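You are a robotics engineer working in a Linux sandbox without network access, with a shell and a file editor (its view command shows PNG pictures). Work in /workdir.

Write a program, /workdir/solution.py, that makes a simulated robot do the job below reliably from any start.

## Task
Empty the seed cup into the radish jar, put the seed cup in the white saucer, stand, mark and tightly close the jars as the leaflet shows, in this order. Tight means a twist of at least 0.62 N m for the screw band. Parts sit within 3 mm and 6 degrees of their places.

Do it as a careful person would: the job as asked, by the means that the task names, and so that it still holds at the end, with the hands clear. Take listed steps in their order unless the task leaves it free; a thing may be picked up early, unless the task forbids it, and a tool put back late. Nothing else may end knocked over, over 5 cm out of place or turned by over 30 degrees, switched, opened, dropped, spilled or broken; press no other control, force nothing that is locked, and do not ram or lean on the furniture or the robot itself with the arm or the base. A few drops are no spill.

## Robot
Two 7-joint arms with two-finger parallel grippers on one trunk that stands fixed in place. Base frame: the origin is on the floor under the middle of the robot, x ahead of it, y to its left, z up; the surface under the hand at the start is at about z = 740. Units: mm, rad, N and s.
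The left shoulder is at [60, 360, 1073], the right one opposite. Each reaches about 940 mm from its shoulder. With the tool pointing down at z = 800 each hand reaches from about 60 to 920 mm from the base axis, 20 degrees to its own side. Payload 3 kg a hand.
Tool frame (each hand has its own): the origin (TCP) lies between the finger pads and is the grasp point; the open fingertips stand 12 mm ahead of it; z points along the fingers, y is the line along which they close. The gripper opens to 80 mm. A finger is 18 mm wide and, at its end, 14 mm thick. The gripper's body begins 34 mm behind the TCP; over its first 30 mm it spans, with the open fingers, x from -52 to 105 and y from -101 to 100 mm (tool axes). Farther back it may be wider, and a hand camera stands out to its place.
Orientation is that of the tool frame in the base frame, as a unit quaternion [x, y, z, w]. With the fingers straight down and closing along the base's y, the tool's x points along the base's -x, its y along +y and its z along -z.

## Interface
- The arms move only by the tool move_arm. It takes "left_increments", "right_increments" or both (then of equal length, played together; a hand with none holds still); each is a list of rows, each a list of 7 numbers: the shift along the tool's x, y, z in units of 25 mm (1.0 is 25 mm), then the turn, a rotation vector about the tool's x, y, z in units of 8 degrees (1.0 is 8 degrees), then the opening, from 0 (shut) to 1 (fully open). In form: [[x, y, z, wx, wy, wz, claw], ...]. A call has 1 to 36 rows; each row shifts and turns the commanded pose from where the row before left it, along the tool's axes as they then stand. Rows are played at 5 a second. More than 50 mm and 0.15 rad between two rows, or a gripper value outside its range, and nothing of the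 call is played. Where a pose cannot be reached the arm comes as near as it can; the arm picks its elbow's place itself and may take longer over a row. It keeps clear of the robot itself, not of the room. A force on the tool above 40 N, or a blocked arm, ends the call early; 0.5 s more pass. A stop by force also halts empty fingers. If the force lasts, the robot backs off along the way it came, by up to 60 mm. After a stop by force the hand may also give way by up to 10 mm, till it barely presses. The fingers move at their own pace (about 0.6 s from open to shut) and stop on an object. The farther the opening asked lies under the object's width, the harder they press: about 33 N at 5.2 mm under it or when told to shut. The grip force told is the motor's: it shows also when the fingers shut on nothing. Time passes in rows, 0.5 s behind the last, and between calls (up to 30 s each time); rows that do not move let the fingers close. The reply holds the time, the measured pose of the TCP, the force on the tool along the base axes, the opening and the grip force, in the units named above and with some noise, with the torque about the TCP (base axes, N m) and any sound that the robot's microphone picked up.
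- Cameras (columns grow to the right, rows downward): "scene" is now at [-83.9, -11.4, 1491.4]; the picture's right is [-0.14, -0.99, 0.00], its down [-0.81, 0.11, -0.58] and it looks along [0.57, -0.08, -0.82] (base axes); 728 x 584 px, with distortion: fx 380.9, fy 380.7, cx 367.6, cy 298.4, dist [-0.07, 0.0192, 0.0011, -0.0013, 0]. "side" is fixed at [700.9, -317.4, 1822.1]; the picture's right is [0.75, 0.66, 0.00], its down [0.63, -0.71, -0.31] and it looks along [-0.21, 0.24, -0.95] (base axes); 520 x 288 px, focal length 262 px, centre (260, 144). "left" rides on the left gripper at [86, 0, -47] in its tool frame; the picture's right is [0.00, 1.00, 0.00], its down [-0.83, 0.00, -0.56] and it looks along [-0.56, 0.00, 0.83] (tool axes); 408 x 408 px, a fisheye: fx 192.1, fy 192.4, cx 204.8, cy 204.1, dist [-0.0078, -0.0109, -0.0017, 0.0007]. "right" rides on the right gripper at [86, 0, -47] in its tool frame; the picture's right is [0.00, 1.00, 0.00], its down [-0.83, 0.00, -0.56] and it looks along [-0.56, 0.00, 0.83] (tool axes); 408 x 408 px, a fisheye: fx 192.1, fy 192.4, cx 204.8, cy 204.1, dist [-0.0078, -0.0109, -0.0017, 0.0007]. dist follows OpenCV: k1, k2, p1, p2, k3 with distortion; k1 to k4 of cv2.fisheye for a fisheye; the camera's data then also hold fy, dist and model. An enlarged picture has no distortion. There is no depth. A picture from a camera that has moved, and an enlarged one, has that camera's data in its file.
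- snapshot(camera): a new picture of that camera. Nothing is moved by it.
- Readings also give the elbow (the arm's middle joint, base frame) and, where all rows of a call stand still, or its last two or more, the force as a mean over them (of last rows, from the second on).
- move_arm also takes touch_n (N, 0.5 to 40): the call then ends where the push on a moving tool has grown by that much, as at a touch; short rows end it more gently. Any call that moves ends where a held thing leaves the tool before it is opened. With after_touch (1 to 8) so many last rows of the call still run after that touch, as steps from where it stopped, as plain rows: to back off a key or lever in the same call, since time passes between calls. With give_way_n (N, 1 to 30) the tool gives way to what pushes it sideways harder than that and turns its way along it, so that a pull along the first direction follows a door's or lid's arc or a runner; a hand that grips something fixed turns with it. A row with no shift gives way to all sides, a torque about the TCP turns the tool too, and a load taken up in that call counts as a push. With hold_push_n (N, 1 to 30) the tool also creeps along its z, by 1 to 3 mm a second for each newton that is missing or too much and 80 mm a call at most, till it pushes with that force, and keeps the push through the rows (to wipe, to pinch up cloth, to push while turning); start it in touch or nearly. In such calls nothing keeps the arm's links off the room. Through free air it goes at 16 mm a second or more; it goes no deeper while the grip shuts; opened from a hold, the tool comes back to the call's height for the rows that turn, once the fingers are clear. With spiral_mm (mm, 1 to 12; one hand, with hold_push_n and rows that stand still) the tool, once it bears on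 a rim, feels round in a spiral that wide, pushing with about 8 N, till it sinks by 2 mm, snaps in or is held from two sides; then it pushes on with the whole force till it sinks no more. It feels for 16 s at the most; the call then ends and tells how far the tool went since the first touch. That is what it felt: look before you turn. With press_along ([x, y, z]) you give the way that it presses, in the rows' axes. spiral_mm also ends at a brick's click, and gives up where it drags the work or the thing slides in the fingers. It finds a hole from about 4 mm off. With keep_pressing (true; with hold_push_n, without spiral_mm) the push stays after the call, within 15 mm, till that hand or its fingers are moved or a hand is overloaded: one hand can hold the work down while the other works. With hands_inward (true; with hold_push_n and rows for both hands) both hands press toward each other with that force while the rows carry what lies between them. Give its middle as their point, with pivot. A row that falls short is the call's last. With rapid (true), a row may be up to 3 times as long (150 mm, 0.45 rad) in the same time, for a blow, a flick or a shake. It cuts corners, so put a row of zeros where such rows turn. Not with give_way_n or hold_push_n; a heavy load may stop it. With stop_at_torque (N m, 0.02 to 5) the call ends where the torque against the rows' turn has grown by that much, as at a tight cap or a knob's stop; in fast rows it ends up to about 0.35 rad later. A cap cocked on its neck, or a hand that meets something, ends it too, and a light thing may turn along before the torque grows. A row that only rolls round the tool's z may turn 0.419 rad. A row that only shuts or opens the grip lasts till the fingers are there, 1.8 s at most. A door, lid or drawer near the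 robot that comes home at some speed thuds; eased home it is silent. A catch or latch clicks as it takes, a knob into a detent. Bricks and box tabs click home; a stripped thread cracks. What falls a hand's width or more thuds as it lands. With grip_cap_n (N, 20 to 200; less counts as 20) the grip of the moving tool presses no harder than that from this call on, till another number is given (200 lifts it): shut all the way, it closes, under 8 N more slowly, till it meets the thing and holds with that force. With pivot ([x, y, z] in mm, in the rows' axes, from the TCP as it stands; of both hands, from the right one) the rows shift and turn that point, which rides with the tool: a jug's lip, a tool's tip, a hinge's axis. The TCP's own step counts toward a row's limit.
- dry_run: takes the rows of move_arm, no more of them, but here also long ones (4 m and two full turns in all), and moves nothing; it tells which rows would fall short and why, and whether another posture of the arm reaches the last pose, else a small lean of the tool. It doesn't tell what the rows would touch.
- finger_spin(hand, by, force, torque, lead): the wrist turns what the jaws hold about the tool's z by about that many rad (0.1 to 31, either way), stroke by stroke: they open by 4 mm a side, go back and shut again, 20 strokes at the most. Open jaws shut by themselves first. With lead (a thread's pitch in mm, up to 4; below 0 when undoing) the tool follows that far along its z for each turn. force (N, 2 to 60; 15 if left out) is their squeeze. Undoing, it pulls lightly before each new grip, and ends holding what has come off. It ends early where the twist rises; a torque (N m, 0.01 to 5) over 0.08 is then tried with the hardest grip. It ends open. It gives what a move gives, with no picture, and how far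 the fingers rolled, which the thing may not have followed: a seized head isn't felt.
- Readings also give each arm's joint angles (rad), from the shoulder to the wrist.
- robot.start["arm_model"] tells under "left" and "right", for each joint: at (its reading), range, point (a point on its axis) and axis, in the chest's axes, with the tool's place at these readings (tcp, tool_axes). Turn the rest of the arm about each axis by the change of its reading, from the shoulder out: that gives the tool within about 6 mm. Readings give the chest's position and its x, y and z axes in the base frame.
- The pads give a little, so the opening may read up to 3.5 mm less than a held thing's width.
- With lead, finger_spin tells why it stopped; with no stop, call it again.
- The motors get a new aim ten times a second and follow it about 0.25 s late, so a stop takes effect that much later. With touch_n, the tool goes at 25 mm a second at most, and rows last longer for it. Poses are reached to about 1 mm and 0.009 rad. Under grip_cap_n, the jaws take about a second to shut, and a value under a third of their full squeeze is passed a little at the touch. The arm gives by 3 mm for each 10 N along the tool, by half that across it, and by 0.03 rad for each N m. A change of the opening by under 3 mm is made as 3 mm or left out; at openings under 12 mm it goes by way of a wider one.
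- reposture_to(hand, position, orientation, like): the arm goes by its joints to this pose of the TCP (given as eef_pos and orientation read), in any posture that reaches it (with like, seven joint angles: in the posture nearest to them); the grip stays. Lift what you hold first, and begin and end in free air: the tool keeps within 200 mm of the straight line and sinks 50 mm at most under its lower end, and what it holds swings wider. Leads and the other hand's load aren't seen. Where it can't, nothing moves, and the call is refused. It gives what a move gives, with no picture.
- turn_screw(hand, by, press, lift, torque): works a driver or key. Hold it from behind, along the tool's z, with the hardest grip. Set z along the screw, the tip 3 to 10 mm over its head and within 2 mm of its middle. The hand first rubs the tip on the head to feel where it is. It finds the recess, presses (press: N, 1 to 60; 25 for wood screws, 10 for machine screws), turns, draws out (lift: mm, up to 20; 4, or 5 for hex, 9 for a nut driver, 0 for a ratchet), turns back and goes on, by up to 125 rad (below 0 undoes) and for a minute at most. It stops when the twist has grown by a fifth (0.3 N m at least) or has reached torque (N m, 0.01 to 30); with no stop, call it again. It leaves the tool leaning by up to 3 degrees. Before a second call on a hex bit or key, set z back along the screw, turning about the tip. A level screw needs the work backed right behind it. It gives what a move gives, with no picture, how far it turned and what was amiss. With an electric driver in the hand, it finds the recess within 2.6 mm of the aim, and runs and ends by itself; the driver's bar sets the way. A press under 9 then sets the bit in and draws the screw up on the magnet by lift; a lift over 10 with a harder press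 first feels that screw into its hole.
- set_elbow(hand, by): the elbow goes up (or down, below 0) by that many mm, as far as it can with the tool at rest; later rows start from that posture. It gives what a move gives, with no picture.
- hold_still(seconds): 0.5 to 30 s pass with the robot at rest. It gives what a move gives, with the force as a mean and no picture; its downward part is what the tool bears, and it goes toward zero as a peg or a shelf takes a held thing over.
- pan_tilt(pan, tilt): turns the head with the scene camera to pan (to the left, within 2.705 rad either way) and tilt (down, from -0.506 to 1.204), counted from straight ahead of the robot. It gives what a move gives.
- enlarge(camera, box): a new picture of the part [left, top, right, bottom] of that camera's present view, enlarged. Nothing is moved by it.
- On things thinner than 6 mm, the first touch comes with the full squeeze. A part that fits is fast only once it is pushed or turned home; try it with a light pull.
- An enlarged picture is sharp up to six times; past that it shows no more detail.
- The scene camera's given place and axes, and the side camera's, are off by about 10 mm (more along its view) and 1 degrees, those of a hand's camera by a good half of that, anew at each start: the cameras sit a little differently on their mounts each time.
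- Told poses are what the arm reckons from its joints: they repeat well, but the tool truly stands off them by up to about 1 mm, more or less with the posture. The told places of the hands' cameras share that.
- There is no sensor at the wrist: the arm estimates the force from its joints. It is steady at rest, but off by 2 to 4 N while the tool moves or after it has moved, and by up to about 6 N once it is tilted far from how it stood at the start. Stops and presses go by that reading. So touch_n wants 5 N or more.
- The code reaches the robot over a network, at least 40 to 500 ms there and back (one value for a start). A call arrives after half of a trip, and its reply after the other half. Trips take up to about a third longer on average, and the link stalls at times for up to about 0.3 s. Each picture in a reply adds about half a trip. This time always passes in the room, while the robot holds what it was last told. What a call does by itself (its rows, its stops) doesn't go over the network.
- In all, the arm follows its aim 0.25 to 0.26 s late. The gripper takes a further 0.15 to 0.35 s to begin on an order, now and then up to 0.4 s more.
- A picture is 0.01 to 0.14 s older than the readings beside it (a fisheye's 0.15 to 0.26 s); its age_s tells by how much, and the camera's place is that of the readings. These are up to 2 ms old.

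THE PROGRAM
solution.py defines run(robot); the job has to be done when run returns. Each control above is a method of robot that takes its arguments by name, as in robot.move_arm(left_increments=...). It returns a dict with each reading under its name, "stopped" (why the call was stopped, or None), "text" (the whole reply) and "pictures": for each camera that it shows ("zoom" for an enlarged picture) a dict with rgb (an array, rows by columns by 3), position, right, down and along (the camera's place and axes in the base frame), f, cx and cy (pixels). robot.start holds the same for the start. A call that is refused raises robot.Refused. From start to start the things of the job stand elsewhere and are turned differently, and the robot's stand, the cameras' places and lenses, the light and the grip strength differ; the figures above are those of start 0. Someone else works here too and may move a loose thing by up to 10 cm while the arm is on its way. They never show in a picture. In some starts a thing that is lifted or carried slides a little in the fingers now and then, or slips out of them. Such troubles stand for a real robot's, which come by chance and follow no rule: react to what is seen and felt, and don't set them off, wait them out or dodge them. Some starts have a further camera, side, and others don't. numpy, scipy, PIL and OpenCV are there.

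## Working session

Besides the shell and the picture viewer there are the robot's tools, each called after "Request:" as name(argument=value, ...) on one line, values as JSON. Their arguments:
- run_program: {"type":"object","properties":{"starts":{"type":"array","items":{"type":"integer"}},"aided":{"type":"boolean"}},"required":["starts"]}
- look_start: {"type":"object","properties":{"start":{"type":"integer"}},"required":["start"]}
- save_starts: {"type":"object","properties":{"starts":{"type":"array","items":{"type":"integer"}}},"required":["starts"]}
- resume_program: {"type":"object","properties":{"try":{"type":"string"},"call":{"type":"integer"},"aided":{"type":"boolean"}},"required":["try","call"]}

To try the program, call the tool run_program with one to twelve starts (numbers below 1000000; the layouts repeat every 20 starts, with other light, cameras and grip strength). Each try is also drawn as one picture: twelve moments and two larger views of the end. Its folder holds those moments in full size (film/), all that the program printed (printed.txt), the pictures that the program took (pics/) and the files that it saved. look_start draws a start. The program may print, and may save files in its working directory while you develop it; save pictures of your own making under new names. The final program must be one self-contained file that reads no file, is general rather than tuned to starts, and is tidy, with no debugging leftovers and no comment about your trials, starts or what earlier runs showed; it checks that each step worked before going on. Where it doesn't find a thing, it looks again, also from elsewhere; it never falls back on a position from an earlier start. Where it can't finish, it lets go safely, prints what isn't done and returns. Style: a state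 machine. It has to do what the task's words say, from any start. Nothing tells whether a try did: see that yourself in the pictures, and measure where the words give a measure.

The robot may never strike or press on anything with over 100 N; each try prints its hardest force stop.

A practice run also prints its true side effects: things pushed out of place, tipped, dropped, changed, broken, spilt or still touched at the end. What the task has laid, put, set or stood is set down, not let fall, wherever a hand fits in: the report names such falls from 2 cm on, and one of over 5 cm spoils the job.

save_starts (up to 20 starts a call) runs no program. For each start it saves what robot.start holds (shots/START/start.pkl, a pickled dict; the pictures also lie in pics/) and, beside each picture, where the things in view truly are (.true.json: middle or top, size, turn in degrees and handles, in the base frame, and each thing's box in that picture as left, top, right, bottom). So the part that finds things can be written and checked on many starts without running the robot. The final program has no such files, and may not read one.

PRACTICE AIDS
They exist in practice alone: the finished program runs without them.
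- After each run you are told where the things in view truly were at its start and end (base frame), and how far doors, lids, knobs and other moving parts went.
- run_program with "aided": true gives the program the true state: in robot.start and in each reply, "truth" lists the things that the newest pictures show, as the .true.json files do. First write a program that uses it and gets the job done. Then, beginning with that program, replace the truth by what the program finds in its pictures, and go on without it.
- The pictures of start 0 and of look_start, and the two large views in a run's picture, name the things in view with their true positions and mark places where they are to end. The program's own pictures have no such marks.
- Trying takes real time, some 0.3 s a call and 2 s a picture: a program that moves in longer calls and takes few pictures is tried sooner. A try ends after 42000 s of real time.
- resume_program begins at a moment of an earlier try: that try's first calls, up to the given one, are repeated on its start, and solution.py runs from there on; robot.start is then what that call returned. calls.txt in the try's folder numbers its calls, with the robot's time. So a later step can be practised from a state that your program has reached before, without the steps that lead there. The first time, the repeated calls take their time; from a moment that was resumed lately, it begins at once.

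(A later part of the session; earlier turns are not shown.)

View /workdir/pics/a.png

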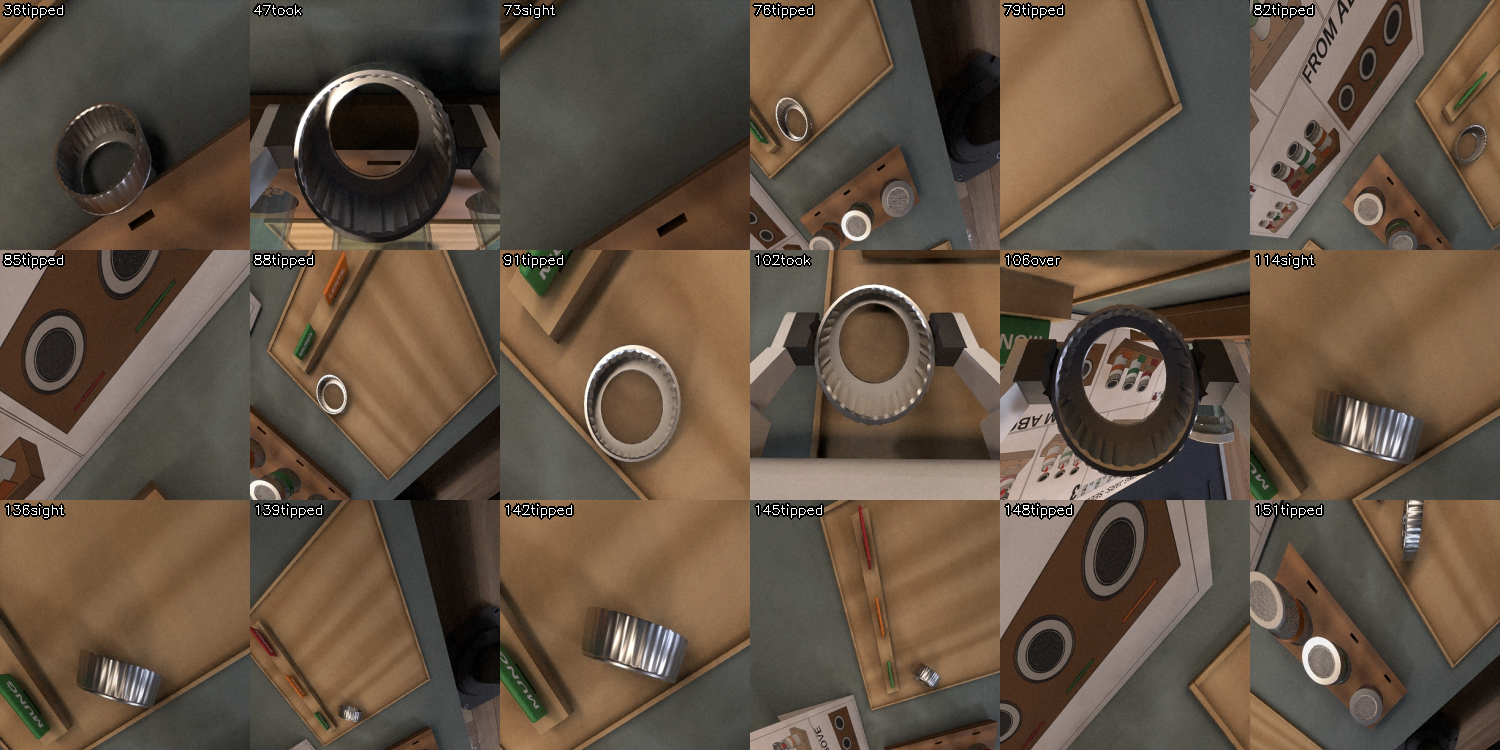

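```bash
cd /workdir && wc -l src/*.py && ls runs | tail -20
```

```text
   87 src/10_head.py
  200 src/20_arm.py
  149 src/30_things.py
  228 src/40_see.py
   74 src/50_plan.py
  173 src/60_scene.py
  370 src/70_work.py
  597 src/80_job.py
 1878 total
049_start111
049_start112
049_start113
049_start114
049_start115
052_start116
052_start117
052_start118
052_start119
052_start120
052_start121
052_start122
052_start123
052_start128
052_start148
053_start121
054_start121
055_start121
056_start121
057_start121
```

```bash
cd /workdir && cat src/80_job.py
```

```text
# ---------------------------------------------------------------- the job

CUP_LEAN, MARKER_LEAN = -50.0, 34.0
# For taking a marker that lies flat: the hand's lean, the TCP's height, and its distance from the marker's foot.
PINCH_LEAN, PINCH_HEIGHT, PINCH_HANG = -50.0, 16.6, 45.0
BAND_SWING = 87.0  # how far a hand can lean over between taking a low thing and putting it down
# The cup's tilt, the height of its lip over the jar's rim, and how far the lip stays short of the jar's axis.
POUR = ((0, 46, 12), (22, 34, 11), (45, 22, 10), (62, 14, 10), (80, 8, 9), (105, 7, 7), (130, 6, 5))
SAUCER_FLOOR = 4.0
JAR_TOP = WELL_FLOOR + HEIGHT["jar"]
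SCREEN_FOOT, BAND_LOOSE, BAND_HOME = JAR_TOP - 6, JAR_TOP - 5, JAR_TOP - 11
STROKE = 250.0  # how far the wrist turns a band in one go
# One hand holds a jar's band at the station while the other holds its body. Their fingers
# close crosswise, so that the jar cannot work its way out of either.
STATION, HOLD, READY = pose((620, 0), 1085, 40), pose((619, 4), 997, -75, 90), pose((670, 400), 1100, -75)
TIGHT, SURELY_TIGHT, AMPLY_TIGHT, TWIST_NOISE = 0.62, 0.75, 0.95, 0.15  # N m
TRIES = 8

State = namedtuple("State", "name action thing", defaults=[None])


def marker_yaw(holder):
    """The yaw at which the right hand faces a marker, or the stand's slots."""
    return wrap(holder.turn - 60) + 60


class Job(Worker):
    """A state machine. Each state does one step and checks it, and the first one that is due comes next.

    Trouble leads to a state that frees the hands and looks round.
    """

    def __init__(self, robot):
        super().__init__(robot)
        scene = self.scene
        self.band_offset = np.zeros(2)  # by how much the bands' seats lie beside their measured places

        def each(name, action, things):
            return [State(name.format(seed), partial(action, seed), things.get(seed)) for seed in SEEDS]

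        self.states = [State("find the things", self.look_round),
                       State("set up the left camera", partial(self.calibrate, self.left)),
                       State("empty the seed cup into the radish jar", self.empty_cup),
                       State("put the seed cup in the saucer", self.set_cup, scene.cup),
                       State("set up the right camera", partial(self.calibrate, self.right)),
                       State("bring the stand within reach", self.ready_stand),
                       *each("stand the {} jar", self.stand_jar, scene.jars),
                       *each("put a screen on the {} jar", self.fit_screen, scene.screens),
                       *each("put a band on the {} jar", self.fit_band, scene.bands),
                       *each("mark the {} jar", self.mark_jar, scene.markers),
                       *each("tighten the {} jar", self.tighten, {}),
                       *each("check the {} marker", self.mark_jar, {}),
                       State("check the seed cup", self.set_cup),
                       State("take the hands away", self.park_both)]
        self.recovery = State("recover", self.recover)
        self.passed = set()

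    def due(self):
        """The states that have not been passed, or whose thing has left its place since."""
        return [state for state in self.states if state not in self.passed or (state.thing and not state.thing.placed)]

    def run(self):
        state, failures = self.states[0], Counter()
        while state and failures[state] < TRIES:
            try:
                state.action()
                self.passed.add(state)
                state = first(self.due())
            except (Trouble, self.robot.Refused) as trouble:
                print(f"Trying to {state.name}: {trouble}")
                failures[state] += 1
                state = self.recovery
        if state:
            self.give_up()
            print("Not done: " + "; ".join(state.name for state in self.due()))
        else:
            print("Done.")

    def sits(self, hand, thing):
        """Whether a thing has been put in its place and is seen to stand there."""
        return thing.placed and self.locate(hand, thing)

    def leave(self, hand, xy, foot):
        """Lets go of the load at its last place, and checks that it sits there."""
        thing = hand.held
        thing.placed = True
        self.let_go(hand, xy, foot)
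        if not self.sits(hand, thing):
            raise Trouble(f"the {thing} does not sit right")

    # ------------------------------------------------------------ making room

    def shift(self, thing, helps):
        """Moves a jar or the cup to a free place at which the test holds; tells whether there is one."""
        hand, before = self.left, (thing.xy, thing.foot)
        if hand.held is not thing and not first(self.grasps(hand, thing, *self.postures(hand))):
            return False
        for xy in self.scene.free_places(thing, hand.side):
            foot = self.scene.ground(xy, thing)
            thing.xy, thing.foot = xy, foot
            good = helps()
            thing.xy, thing.foot = before
            if good:
                self.fetch(hand, thing, *self.postures(hand))
                self.carry(hand, xy, foot, hand.yaws)
                self.let_go(hand, xy, foot)
                return True
        return False

    def pick(self, hand, thing, cost=0.0):
        """Takes a round thing from straight above. One that stands too awkwardly is first moved to a free place."""
        try:
            self.fetch(hand, thing, hand.yaws, cost=cost)
        except NoWay:
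            self.fetch(hand, thing, *self.postures(hand))
            self.put_aside(hand)
            self.fetch(hand, thing, hand.yaws, cost=cost)

    def clear_round(self, thing):
        """Moves the nearest jar away from a thing."""
        def distance(jar):
            return np.linalg.norm(jar.xy - thing.xy)

        for jar in sorted(self.scene.jars.values(), key=distance):
            if jar is not thing and not jar.placed and distance(jar) < 170 and self.shift(jar, lambda: distance(jar) > 190):
                return
        raise Trouble(f"there is no way to make room at the {thing}")

    # ------------------------------------------------------------ the seed cup

    def pours(self, hand, **options):
        """Ways that tip the cup over the radish jar, with its lip close over the mouth.

        While the cup is still nearly upright the hand may swing round it, to stay within reach.
        """
        jar, goals = self.scene.jars["radish"], []
        last, swings = (grid.ravel() for grid in np.meshgrid(hand.yaws, [0, 45, -45, 90, -90]))
        for tip, over, before in POUR:
            yaws = last + swings * max(1 - tip / 45, 0)
            lip = RADIUS["cup"] * heading(-tip) + (HEIGHT["cup"] - GRIP["cup"][0]) * heading(90 - tip)
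            goals.append(pose(jar.xy + (before + lip[0]) * heading(yaws), jar.top + over - lip[1], yaws, CUP_LEAN + tip))
        return self.options(hand, *goals, without=[jar, self.scene.cup], opening=GRIP["cup"][1], height=CARRY + 15,
                            cost=abs(swings) / 90, **options)

    def cup_pick(self, to_pour=True):
        """A way to grip the cup from the side, from which it can then be poured."""
        hand = self.left
        for pick in islice(self.grasps(hand, self.scene.cup, hand.yaws, CUP_LEAN), 3):
            if not to_pour or first(self.pours(hand, after=pick)):
                return pick
        return None

    def take_cup(self):
        hand, cup, jar = self.left, self.scene.cup, self.scene.jars["radish"]
        for _ in range(4):
            if self.cup_pick():
                self.locate(hand, jar)
                self.locate(hand, cup)
                self.look_round()
                for thing in (*self.scene.jars.values(), cup):
                    if not thing.measured:
                        self.locate(hand, thing)
            pick = self.cup_pick()
            if pick:
                return self.take(hand, cup, pick[0])
            if self.cup_pick(to_pour=False):
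                self.shift(jar, self.cup_pick) or self.clear_round(jar)
            else:
                self.shift(cup, partial(self.cup_pick, to_pour=False)) or self.clear_round(cup)
        raise Trouble("there is no room to take the cup for pouring")

    def seed_left(self, hand):
        """The share of the upright cup's floor that shows dark specks."""
        middle, foot = hand.at[:2], hand.at[2] - hand.hang
        chart = Closeup(hand.look_at(middle, foot + HEIGHT["cup"], 30), middle, 20, 0.25)
        red = cv2.GaussianBlur(chart.layer(foot + 2)[..., 0], (0, 0), 1.0)
        specks = cv2.morphologyEx(red, cv2.MORPH_BLACKHAT, np.ones((13, 13), np.uint8))
        return np.mean(specks[chart.near(middle, 12)] > 0.3)

    def check_cup(self, hand):
        """Makes sure that the cup's rim is where the grip should hold it."""
        rim = hand.at[2] - hand.hang + HEIGHT["cup"]
        score, xy, _, height = self.sight(hand, "cup", hand.at[:2], rim)
        if score < CLEAR_SCORE or np.linalg.norm(xy - hand.at[:2]) > 4.5 or abs(height - rim) > HEIGHT_DOUBT["cup"]:
            raise Trouble("the cup has slid in the fingers")

    def empty_cup(self):
        hand, jar = self.left, self.scene.jars["radish"]
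        if hand.held is not self.scene.cup:
            self.take_cup()
        way = self.plan(hand, "pour", self.pours)
        hand.go(*way[1:4], step=20, turn=5)
        hand.rest(2)
        score, xy, _, _ = self.sight(hand, "jar", jar.xy, jar.top)
        if score < CLEAR_SCORE / 2 or np.linalg.norm(xy - jar.xy) > 5:
            raise Trouble("the radish jar is not under the cup")
        for _ in range(3):
            self.check_cup(hand)
            hand.go(*way[4:6], turn=5)
            hand.go(*way[6:], turn=1.5)
            hand.rest(8)
            hand.go(*way[-2:2:-1], turn=7)
            hand.rest(2)
            if self.seed_left(hand) < 0.03:
                return
        raise Trouble("seed is left in the cup")

    def cup_in_saucer(self):
        hand, saucer, cup = self.left, self.scene.saucer, self.scene.cup
        if not self.sits(hand, cup):
            return False
        score, middle, _, _ = self.sight(hand, "saucer", cup.xy, saucer.top, within=15.0)
        return score > CLEAR_SCORE and np.linalg.norm(cup.xy - middle) < 2.3

    def set_cup(self):
        hand, saucer, cup = self.left, self.scene.saucer, self.scene.cup
        if self.cup_in_saucer():
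            return

        def reachable(lean):
            return first(self.seats(hand, saucer.xy, saucer.foot + SAUCER_FLOOR, hand.yaws, lean, hang=GRIP["cup"][0],
                                    without=[cup], opening=GRIP["cup"][1] + SPARE))

        def from_above():
            return first(self.grasps(hand, cup, hand.yaws))

        if not hand.held and not from_above():
            self.fetch(hand, cup, hand.yaws, CUP_LEAN)
        if hand.held and not reachable(hand.origin[4]):
            self.shift(cup, from_above)
        while not hand.held and not reachable(0.0):
            self.clear_round(saucer)
        self.fetch(hand, cup, hand.yaws)
        self.locate(hand, saucer)
        self.carry(hand, saucer.xy, saucer.foot + SAUCER_FLOOR, hand.yaws, onto=saucer)
        cup.placed = saucer.placed = True
        self.let_go(hand, saucer.xy, saucer.foot + SAUCER_FLOOR)
        if not self.cup_in_saucer():
            raise Trouble("the cup is not in the middle of the saucer")

    # ------------------------------------------------------------ the stand and the jars

    def locate_stand(self, hand):
        """Measures the stand's place, and makes sure on which side of the wells its slots are."""
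        stand = self.scene.stand
        self.hover(hand, stand.xy, STAND_TOP + 150)
        view, within = hand.look_at(stand.xy, STAND_TOP, 160), 15 + 2 * self.scene.doubt(stand)
        fits = [Closeup(view, middle, 180, 0.8).fit(STAND_TOP, STAND_VIEW, turn, within)
                for middle, turn in ((stand.xy, stand.turn), (stand.spot(28, 0), stand.turn + 180))]
        score, xy, turn, _ = max(fits, key=lambda fit: fit[0])
        if score < 0.5:
            raise Trouble("the stand is not seen where it was")
        stand.turn = wrap(turn)
        self.scene.correct(stand, xy)

    def workable(self, stand):
        """Whether both hands can do their work with the stand in this place and the jars in it."""
        scene, hand = self.scene, self.right
        wells = np.array([stand.well(seed) for seed in SEEDS])
        if max(arm.stretch(pose(wells, JAR_TOP, 0)).max() for arm in (self.left.arm, hand.arm)) > 692:
            return False
        blocks = scene.blocks(scene.stand, *scene.parts) + stand.blocks()
        spins = pose(wells[:, None], JAR_TOP - 8, np.arange(0, 360, 30))
        if hand_room(spins, hand_shape(70), blocks).min() < 12:
            return False
        blocks += [(*well, 0, 0, 0, RADIUS["jar"], BAND_HOME + HEIGHT["band"]) for well in wells]
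        hang, _, opening, _ = GRIP["marker"]
        picks = np.array([pose(marker.xy, marker.foot + hang, marker.turn, MARKER_LEAN) for marker in scene.markers.values()])
        if hand_room(picks, hand_shape(opening + 16), blocks).min() < 8:
            return False
        ways = routes(hand.home, [pose(stand.slot(seed), WELL_FLOOR + hang, marker_yaw(stand), MARKER_LEAN) for seed in SEEDS])
        return any(len(list(rank_ways(hand.arm, posture, ways, 0.0, hand_shape(opening), blocks, 7.0, 0.22))) == len(ways)
                   for posture in (ELBOW_UP, ELBOW_OUT))

    def stand_places(self):
        """Free places for the stand at which it can be worked on, the nearest first."""
        scene, stand = self.scene, self.scene.stand
        spots = lattice(np.arange(520, 760, 15.0), np.arange(-90, 106, 15.0), np.arange(-90, 91, 15.0))
        cost = np.linalg.norm(spots[:, :2] - stand.xy, axis=1) + abs(wrap(spots[:, 2] - stand.turn)) + abs(spots[:, 2]) / 2
        for x, y, turn in spots[np.argsort(cost)]:
            edge = laid(box(*STAND_HALF), (x, y), turn)[0][::8]
            if scene.free(np.vstack([edge, edge / 2 + (x / 2, y / 2)]), stand).min() > 14:
                place = Thing("stand", (x, y), turn)
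                if self.workable(place):
                    yield place

    def stand_moves(self):
        """Hands, their ways to the web between two wells and on, and the places at which that leaves the stand."""
        stand = self.scene.stand
        hang, _, opening, _ = GRIP["stand"]
        for place in islice(self.stand_places(), 12):
            for hand, left in product(self.hands, (43, -43)):
                for pick in self.grasps(hand, stand, stand.turn + np.arange(-360, 361, 180), xy=stand.spot(14, left)):
                    yaw = pick[0][-1, 3] + wrap(place.turn - stand.turn)
                    for way, _ in self.seats(hand, place.spot(14, left), TABLE, yaw, hang=hang, after=pick,
                                             without=[stand], opening=opening):
                        yield hand, pick[0], way, place

    def ready_stand(self):
        stand = self.scene.stand
        self.locate_stand(self.right if stand.xy[1] < -30 else self.left)
        if self.workable(stand):
            return
        self.look_round()
        for jar in sorted(self.scene.jars.values(), key=lambda jar: jar.xy[1]):
            if jar.xy[1] < 200 and not first(self.stand_places()):
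                self.shift(jar, lambda: jar.xy[1] > 250)
        move = first(self.stand_moves())
        if not move:
            raise Trouble("there is no way to bring the stand within reach")
        hand, pick, way, place = move
        self.take(hand, stand, pick)
        self.approach(hand, way)
        self.lower(hand, way)
        stand.turn = place.turn
        self.let_go(hand, place.xy, TABLE)
        self.locate_stand(hand)
        if np.linalg.norm(stand.xy - place.xy) > 6 or abs(stand.turn - place.turn) > 3:
            raise Trouble("the stand has not come to its place")

    def stand_jar(self, seed):
        stand, jar = self.scene.stand, self.scene.jars[seed]
        hand = self.left if jar.kind == "jar" else self.right
        jar.placed = not hand.held and jar.foot == WELL_FLOOR and np.linalg.norm(jar.xy - stand.well(seed)) < 20
        if self.sits(hand, jar):
            return
        if not stand.measured:
            self.ready_stand()
        self.fetch(hand, jar, *self.postures(hand))
        xy, _, _ = self.measure(hand, "well", stand.well(seed), STAND_TOP, within=12)
        self.carry(hand, xy, WELL_FLOOR, hand.yaws, play=1.8, depth=WELL_DEPTH)
        stand.placed = True
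        self.leave(hand, xy, WELL_FLOOR)

    # ------------------------------------------------------------ screens, bands and markers

    def fit_screen(self, seed):
        hand, jar, screen = self.right, self.scene.jars[seed], self.scene.screens[seed]
        if self.sits(hand, screen):
            return
        self.pick(hand, screen)
        self.locate(hand, jar)
        self.carry(hand, jar.xy, SCREEN_FOOT, hand.yaws, slack=4.0, play=1.2, depth=JAR_TOP - SCREEN_FOOT)
        self.leave(hand, jar.xy, SCREEN_FOOT)

    @staticmethod
    def stroke(hand, band):
        """Turns the gripped band on under a light push and winds the hand back; tells whether it has come down."""
        hand.roll(5, rate=1, hold_push_n=9)
        before = hand.at[2]
        hand.roll(STROKE - 5, hold_push_n=9)
        after = hand.at[2]
        band.foot = max(after + 0.5 - GRIP["band"][0], BAND_HOME)
        hand.jaws(GRIP["band"][2])
        hand.go(at_height(hand.goal, band.top + 27), step=15)
        hand.roll(-STROKE)
        return before - after > 0.8

    def fit_band(self, seed):
        """Sets a band on and turns it down its thread until the jar turns along."""
        hand, screen, band = self.right, self.scene.screens[seed], self.scene.bands[seed]
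        wound = bearing(screen.xy - hand.arm.points[1, :2]) + 180
        if band.placed:
            self.locate(hand, band, wound)
            hand.opening = GRIP["band"][2]
            self.approach(hand, self.plan(hand, "the band", self.grasps, band, wound))
        else:
            self.pick(hand, band)
            self.locate(hand, screen, wound)
            self.carry(hand, screen.xy + self.band_offset, BAND_LOOSE, wound, slack=3.0, play=1.0,
                       depth=screen.top - BAND_LOOSE)
            self.band_offset += 0.6 * (hand.at[:2] - screen.xy - self.band_offset)
            hand.unload().rests_at(hand.at[:2], BAND_LOOSE)
            band.placed = True
            self.stroke(hand, band)
        for _ in range(4):
            hand.trim(pose(band.xy, band.top + 22, wound))
            hand.go(pose(band.xy, band.foot + GRIP["band"][0], wound), step=5, touch_n=8)
            hand.jaws(0, grip_cap_n=200)
            self.check_gap(hand, GRIP["band"][1], band)
            if not self.stroke(hand, band):
                break
        band.foot = BAND_HOME
        if not self.locate(hand, band, wound):
            raise Trouble("the band is not down on the jar")
        self.scene.close(seed)

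    def mark_jar(self, seed):
        hand, stand, marker = self.right, self.scene.stand, self.scene.markers[seed]
        xy, top = stand.slot(seed), WELL_FLOOR + HEIGHT["marker"]
        self.hover(hand, xy, top)
        if self.sight(hand, "marker", xy, top, stand.turn)[0] > FAINT_SCORE["marker"] and not hand.held:
            marker.xy, marker.foot, marker.turn, marker.placed = xy, WELL_FLOOR, stand.turn, True
            if self.sits(hand, marker):
                return
        else:
            xy, _, _ = self.measure(hand, "slot", xy, STAND_TOP, stand.turn, within=8)
        self.fetch(hand, marker, np.array([0.0, 180.0]), MARKER_LEAN)
        self.carry(hand, xy, WELL_FLOOR, marker_yaw(stand), play=1.2, depth=WELL_DEPTH, margin=2.0)
        marker.turn = stand.turn
        self.leave(hand, xy, WELL_FLOOR)

    # ------------------------------------------------------------ tightening

    def twist(self):
        """Twists the band against the other hand's hold, and gives the greatest twist that both hands felt."""
        top, holder = self.right, self.left

        def felt(step):
            top.roll(step)
            holder.read(top.reply)
            return (top.moment[2] - holder.moment[2]) / 2

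        top.roll(3)  # the wrist's own friction now acts as it will in the twist
        slack, twists = np.mean([felt(0.5) for _ in range(5)]), [0.0]
        holder.jaws(0, grip_cap_n=200)
        holder.rest()
        self.check_gap(holder, 56.5, "jar")
        while len(twists) < 25 and twists[-1] < AMPLY_TIGHT and top.holds():
            twists.append(felt(2) - slack)
        return max(np.convolve(twists, [0.5, 0.5]).max(), max(twists) - TWIST_NOISE)

    def hand_back(self):
        """Leaves the jar to the right hand alone, once that is sure to hold it."""
        top, holder = self.right, self.left
        for lower in (0, 7, 14):
            if not top.holds() and holder.opening == 0:
                top.jaws(80)
                top.trim(at_height(STATION, STATION[2] - lower))
                top.jaws(0)
        holder.jaws(80)
        top.trim(at_height(STATION, top.goal[2]))

    def hold_and_twist(self):
        """Holds the jar at the station with the left hand while the right one twists, with new holds if need be."""
        holder, greatest = self.left, 0.0
        before, close = (pose(HOLD[:2] - distance * heading(HOLD[3]), *HOLD[2:]) for distance in (90, 45))
        holder.opening = 80
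        holder.go(READY, before, step=48, turn=8.3)
        try:
            holder.trim(close)
            if holder.move(HOLD, step=5, touch_n=8):
                raise Trouble("something is in the way of the fingers at the jar")
            for _ in range(3):
                try:
                    greatest = max(greatest, self.twist())
                finally:
                    self.hand_back()
                if greatest > SURELY_TIGHT:
                    break
            return greatest
        finally:
            holder.go(before, step=25)
            holder.go(READY, step=48, turn=8.3)

    def tighten(self, seed):
        """Lifts the jar by its band and twists that tight."""
        hand, jar = self.right, self.scene.jars[seed]
        self.pick(hand, jar, cost=abs(hand.yaws - STATION[3]) / 60)
        self.travel(hand, self.plan(hand, "the other hand", self.options, STATION)[1:])
        hand.trim(STATION)
        self.check_gap(hand, hand.width, jar)
        twist = self.hold_and_twist()
        if twist < TIGHT:
            raise Trouble(f"the twist was only {twist:.2f} N m")
        print(f"The {seed} jar's band took {twist:.2f} N m.")

    # ------------------------------------------------------------ things that have fallen over

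    def raisings(self, hand, jar, fallen):
        """Ways to a lying jar's label and on, that swing it upright onto a free place."""
        for lean in (15, 0):
            for pick in self.grasps(hand, fallen, fallen.turn + np.arange(-540, 541, 360), lean):
                for xy in self.scene.free_places(jar, hand.side)[::2]:
                    for way, _ in self.seats(hand, xy, self.scene.ground(xy, jar), hand.yaws, lean - 90, hang=LABEL_MIDDLE,
                                             after=pick, without=[jar], opening=80, height=CARRY + LABEL_MIDDLE):
                        yield pick[0], way

    def raise_jar(self, hand, jar, fallen):
        self.park(hand, ELBOW_UP)
        pick, way = first(self.raisings(hand, jar, fallen)) or (None, None)
        if pick is None:
            raise NoWay(f"there is no way to stand the {jar} up")
        self.take(hand, fallen, pick)
        hand.held, hand.hang, hand.origin[4], jar.returned = jar, LABEL_MIDDLE, way[-1, 4], True
        self.approach(hand, way)
        self.lower(hand, way)
        self.let_go(hand, way[-1, :2], way[-1, 2] - LABEL_MIDDLE)

    def layings(self, hand, marker, fallen):
        """Ways to a lying marker and on to a level place, turned so that the leaning hand can take it by its top."""
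        for pick in self.grasps(hand, fallen, fallen.turn + np.arange(-360, 361, 180)):
            for xy in self.scene.free_places(fallen, hand.side):
                flat = Thing(fallen.kind, xy)
                flat.foot = self.scene.ground(xy, flat)
                for pinch, _ in self.grasps(hand, flat, hand.yaws, PINCH_LEAN, hang=PINCH_HEIGHT):
                    flat.turn = wrap(pinch[-1, 3])
                    yaws = pick[0][-1, 3] + flat.turn - fallen.turn + np.arange(-720, 721, 360)
                    for way, _ in self.seats(hand, xy, flat.foot, yaws, hang=15.0, after=pick, without=[marker], opening=56):
                        yield pick[0], way, flat

    def raise_marker(self, hand, marker, fallen):
        """Lays a fallen marker ready, pinches it near its top, swings it upright and puts it in its slot."""
        self.park(hand, ELBOW_UP)
        pick, way, flat = first(self.layings(hand, marker, fallen)) or (None, None, None)
        if pick is None:
            raise NoWay(f"there is no way to take the {marker} up")
        self.take(hand, fallen, pick)
        self.approach(hand, way)
        self.lower(hand, way)
        self.let_go(hand, flat.xy, flat.foot)
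        self.locate_fallen(hand, flat)
        marker.xy, marker.foot = flat.xy, flat.foot
        self.take(hand, flat, self.plan(hand, f"the {flat}", self.grasps, flat, flat.turn + np.arange(-360, 361, 360),
                                        PINCH_LEAN, flat.spot(PINCH_HANG - PLATE_MIDDLE, 0), PINCH_HEIGHT, margin=3.0))
        hand.held, hand.hang, hand.ahead, hand.origin[4] = marker, PINCH_HANG, hand.hang - 2, PINCH_LEAN + 90
        self.mark_jar(marker.seed)

    def rightings(self, hand, band, fallen):
        """Ways to a tipped band and on to a free place, that swing it upright, or else onto its edge, or not at all."""
        swings = dict.fromkeys((min(fallen.tilt - 15, BAND_SWING), max(fallen.tilt + BAND_SWING - 180, 0), 0))
        hang = max(band_middle(fallen.tilt), GRIP[fallen.kind][0])
        turns = np.arange(0, 360, 30) if fallen.tilt == 180 else np.array([fallen.turn])
        for swing, way_round, lean in product(swings, (1, -1), (-14, 0, -28, 15, -42, 30, -57)):
            if not -57 <= lean + way_round * swing <= 30:
                continue
            hang_then = band_middle(fallen.tilt - swing) + (hang - band_middle(fallen.tilt)) * heading(swing)[0]
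            yaws = np.add.outer(turns + 90 - 90 * way_round, [-720, -360, 0, 360]).ravel()
            for pick in islice(self.grasps(hand, fallen, yaws, lean, hang=hang, without=[band]), 2):
                for xy in self.scene.free_places(band, hand.side)[:40:4]:
                    for way, _ in self.seats(hand, xy, self.scene.ground(xy, band), hand.yaws, lean + way_round * swing,
                                             hang=hang_then, after=pick, without=[band], opening=GRIP[fallen.kind][2]):
                        yield pick[0], way, way[-1, 3] + 90 - 90 * way_round

    def raise_band(self, hand, band, fallen):
        band.rests_at(fallen.xy, fallen.foot)
        if fallen.tilt > 15:
            self.park(hand, ELBOW_UP)
            pick, way, band.turn = first(self.rightings(hand, band, fallen)) or (None, None, 0.0)
            if pick is None:
                raise NoWay("there is no way to turn the band upright")
            self.take(hand, fallen, pick)
            self.approach(hand, way)
            self.lower(hand, way)
            band.rests_at(way[-1, :2], self.scene.ground(way[-1, :2], band))
            self.let_go(hand, band.xy, band.foot)

    def pick_up(self, thing):
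        """Looks once more for a thing that was missed, and stands it up if it has fallen over."""
        hand = self.left if thing.kind == "jar" else self.right
        try:
            self.locate(hand, thing)
        except (Missing, NoWay):
            fallen = (self.find_band if thing.kind == "band" else self.find_fallen)(hand, thing)
            if fallen:
                {"marker": self.raise_marker, "band": self.raise_band}.get(thing.kind, self.raise_jar)(hand, thing, fallen)
                thing.absent = []

    # ------------------------------------------------------------ trouble

    def free_hands(self):
        """Forgets a load that is lost, puts back one that is held, and opens the fingers."""
        for hand in self.hands:
            hand.rest()
            if hand.held and not hand.holds():
                hand.unload().measured = False
            if hand.held:
                self.put_back(hand)
            elif hand.opening == 0:
                hand.jaws(min(hand.gap + SPARE, 80))

    def recover(self):
        self.free_hands()
        self.look_round()
        for thing in self.scene.parts:
            if thing.absent and thing.kind != "screen":
                self.pick_up(thing)

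    def set_down(self, hand):
        """Lowers a load where it came from till it touches, and lets go."""
        if hand.held:
            self.travel(hand, routes(hand.goal, hand.origin, height=CARRY + hand.hang)[0, 1:3])
            hand.move(at_height(hand.origin, hand.origin[2] - 10), step=4, touch_n=7)
            self.let_go(hand, hand.held.xy, hand.held.foot)

    def give_up(self):
        for action in (self.free_hands, *(partial(self.set_down, hand) for hand in self.hands), self.park_both):
            try:
                action()
            except (Trouble, self.robot.Refused) as trouble:
                print(f"Trying to let go: {trouble}")


def run(robot):
    Job(robot).run()
```

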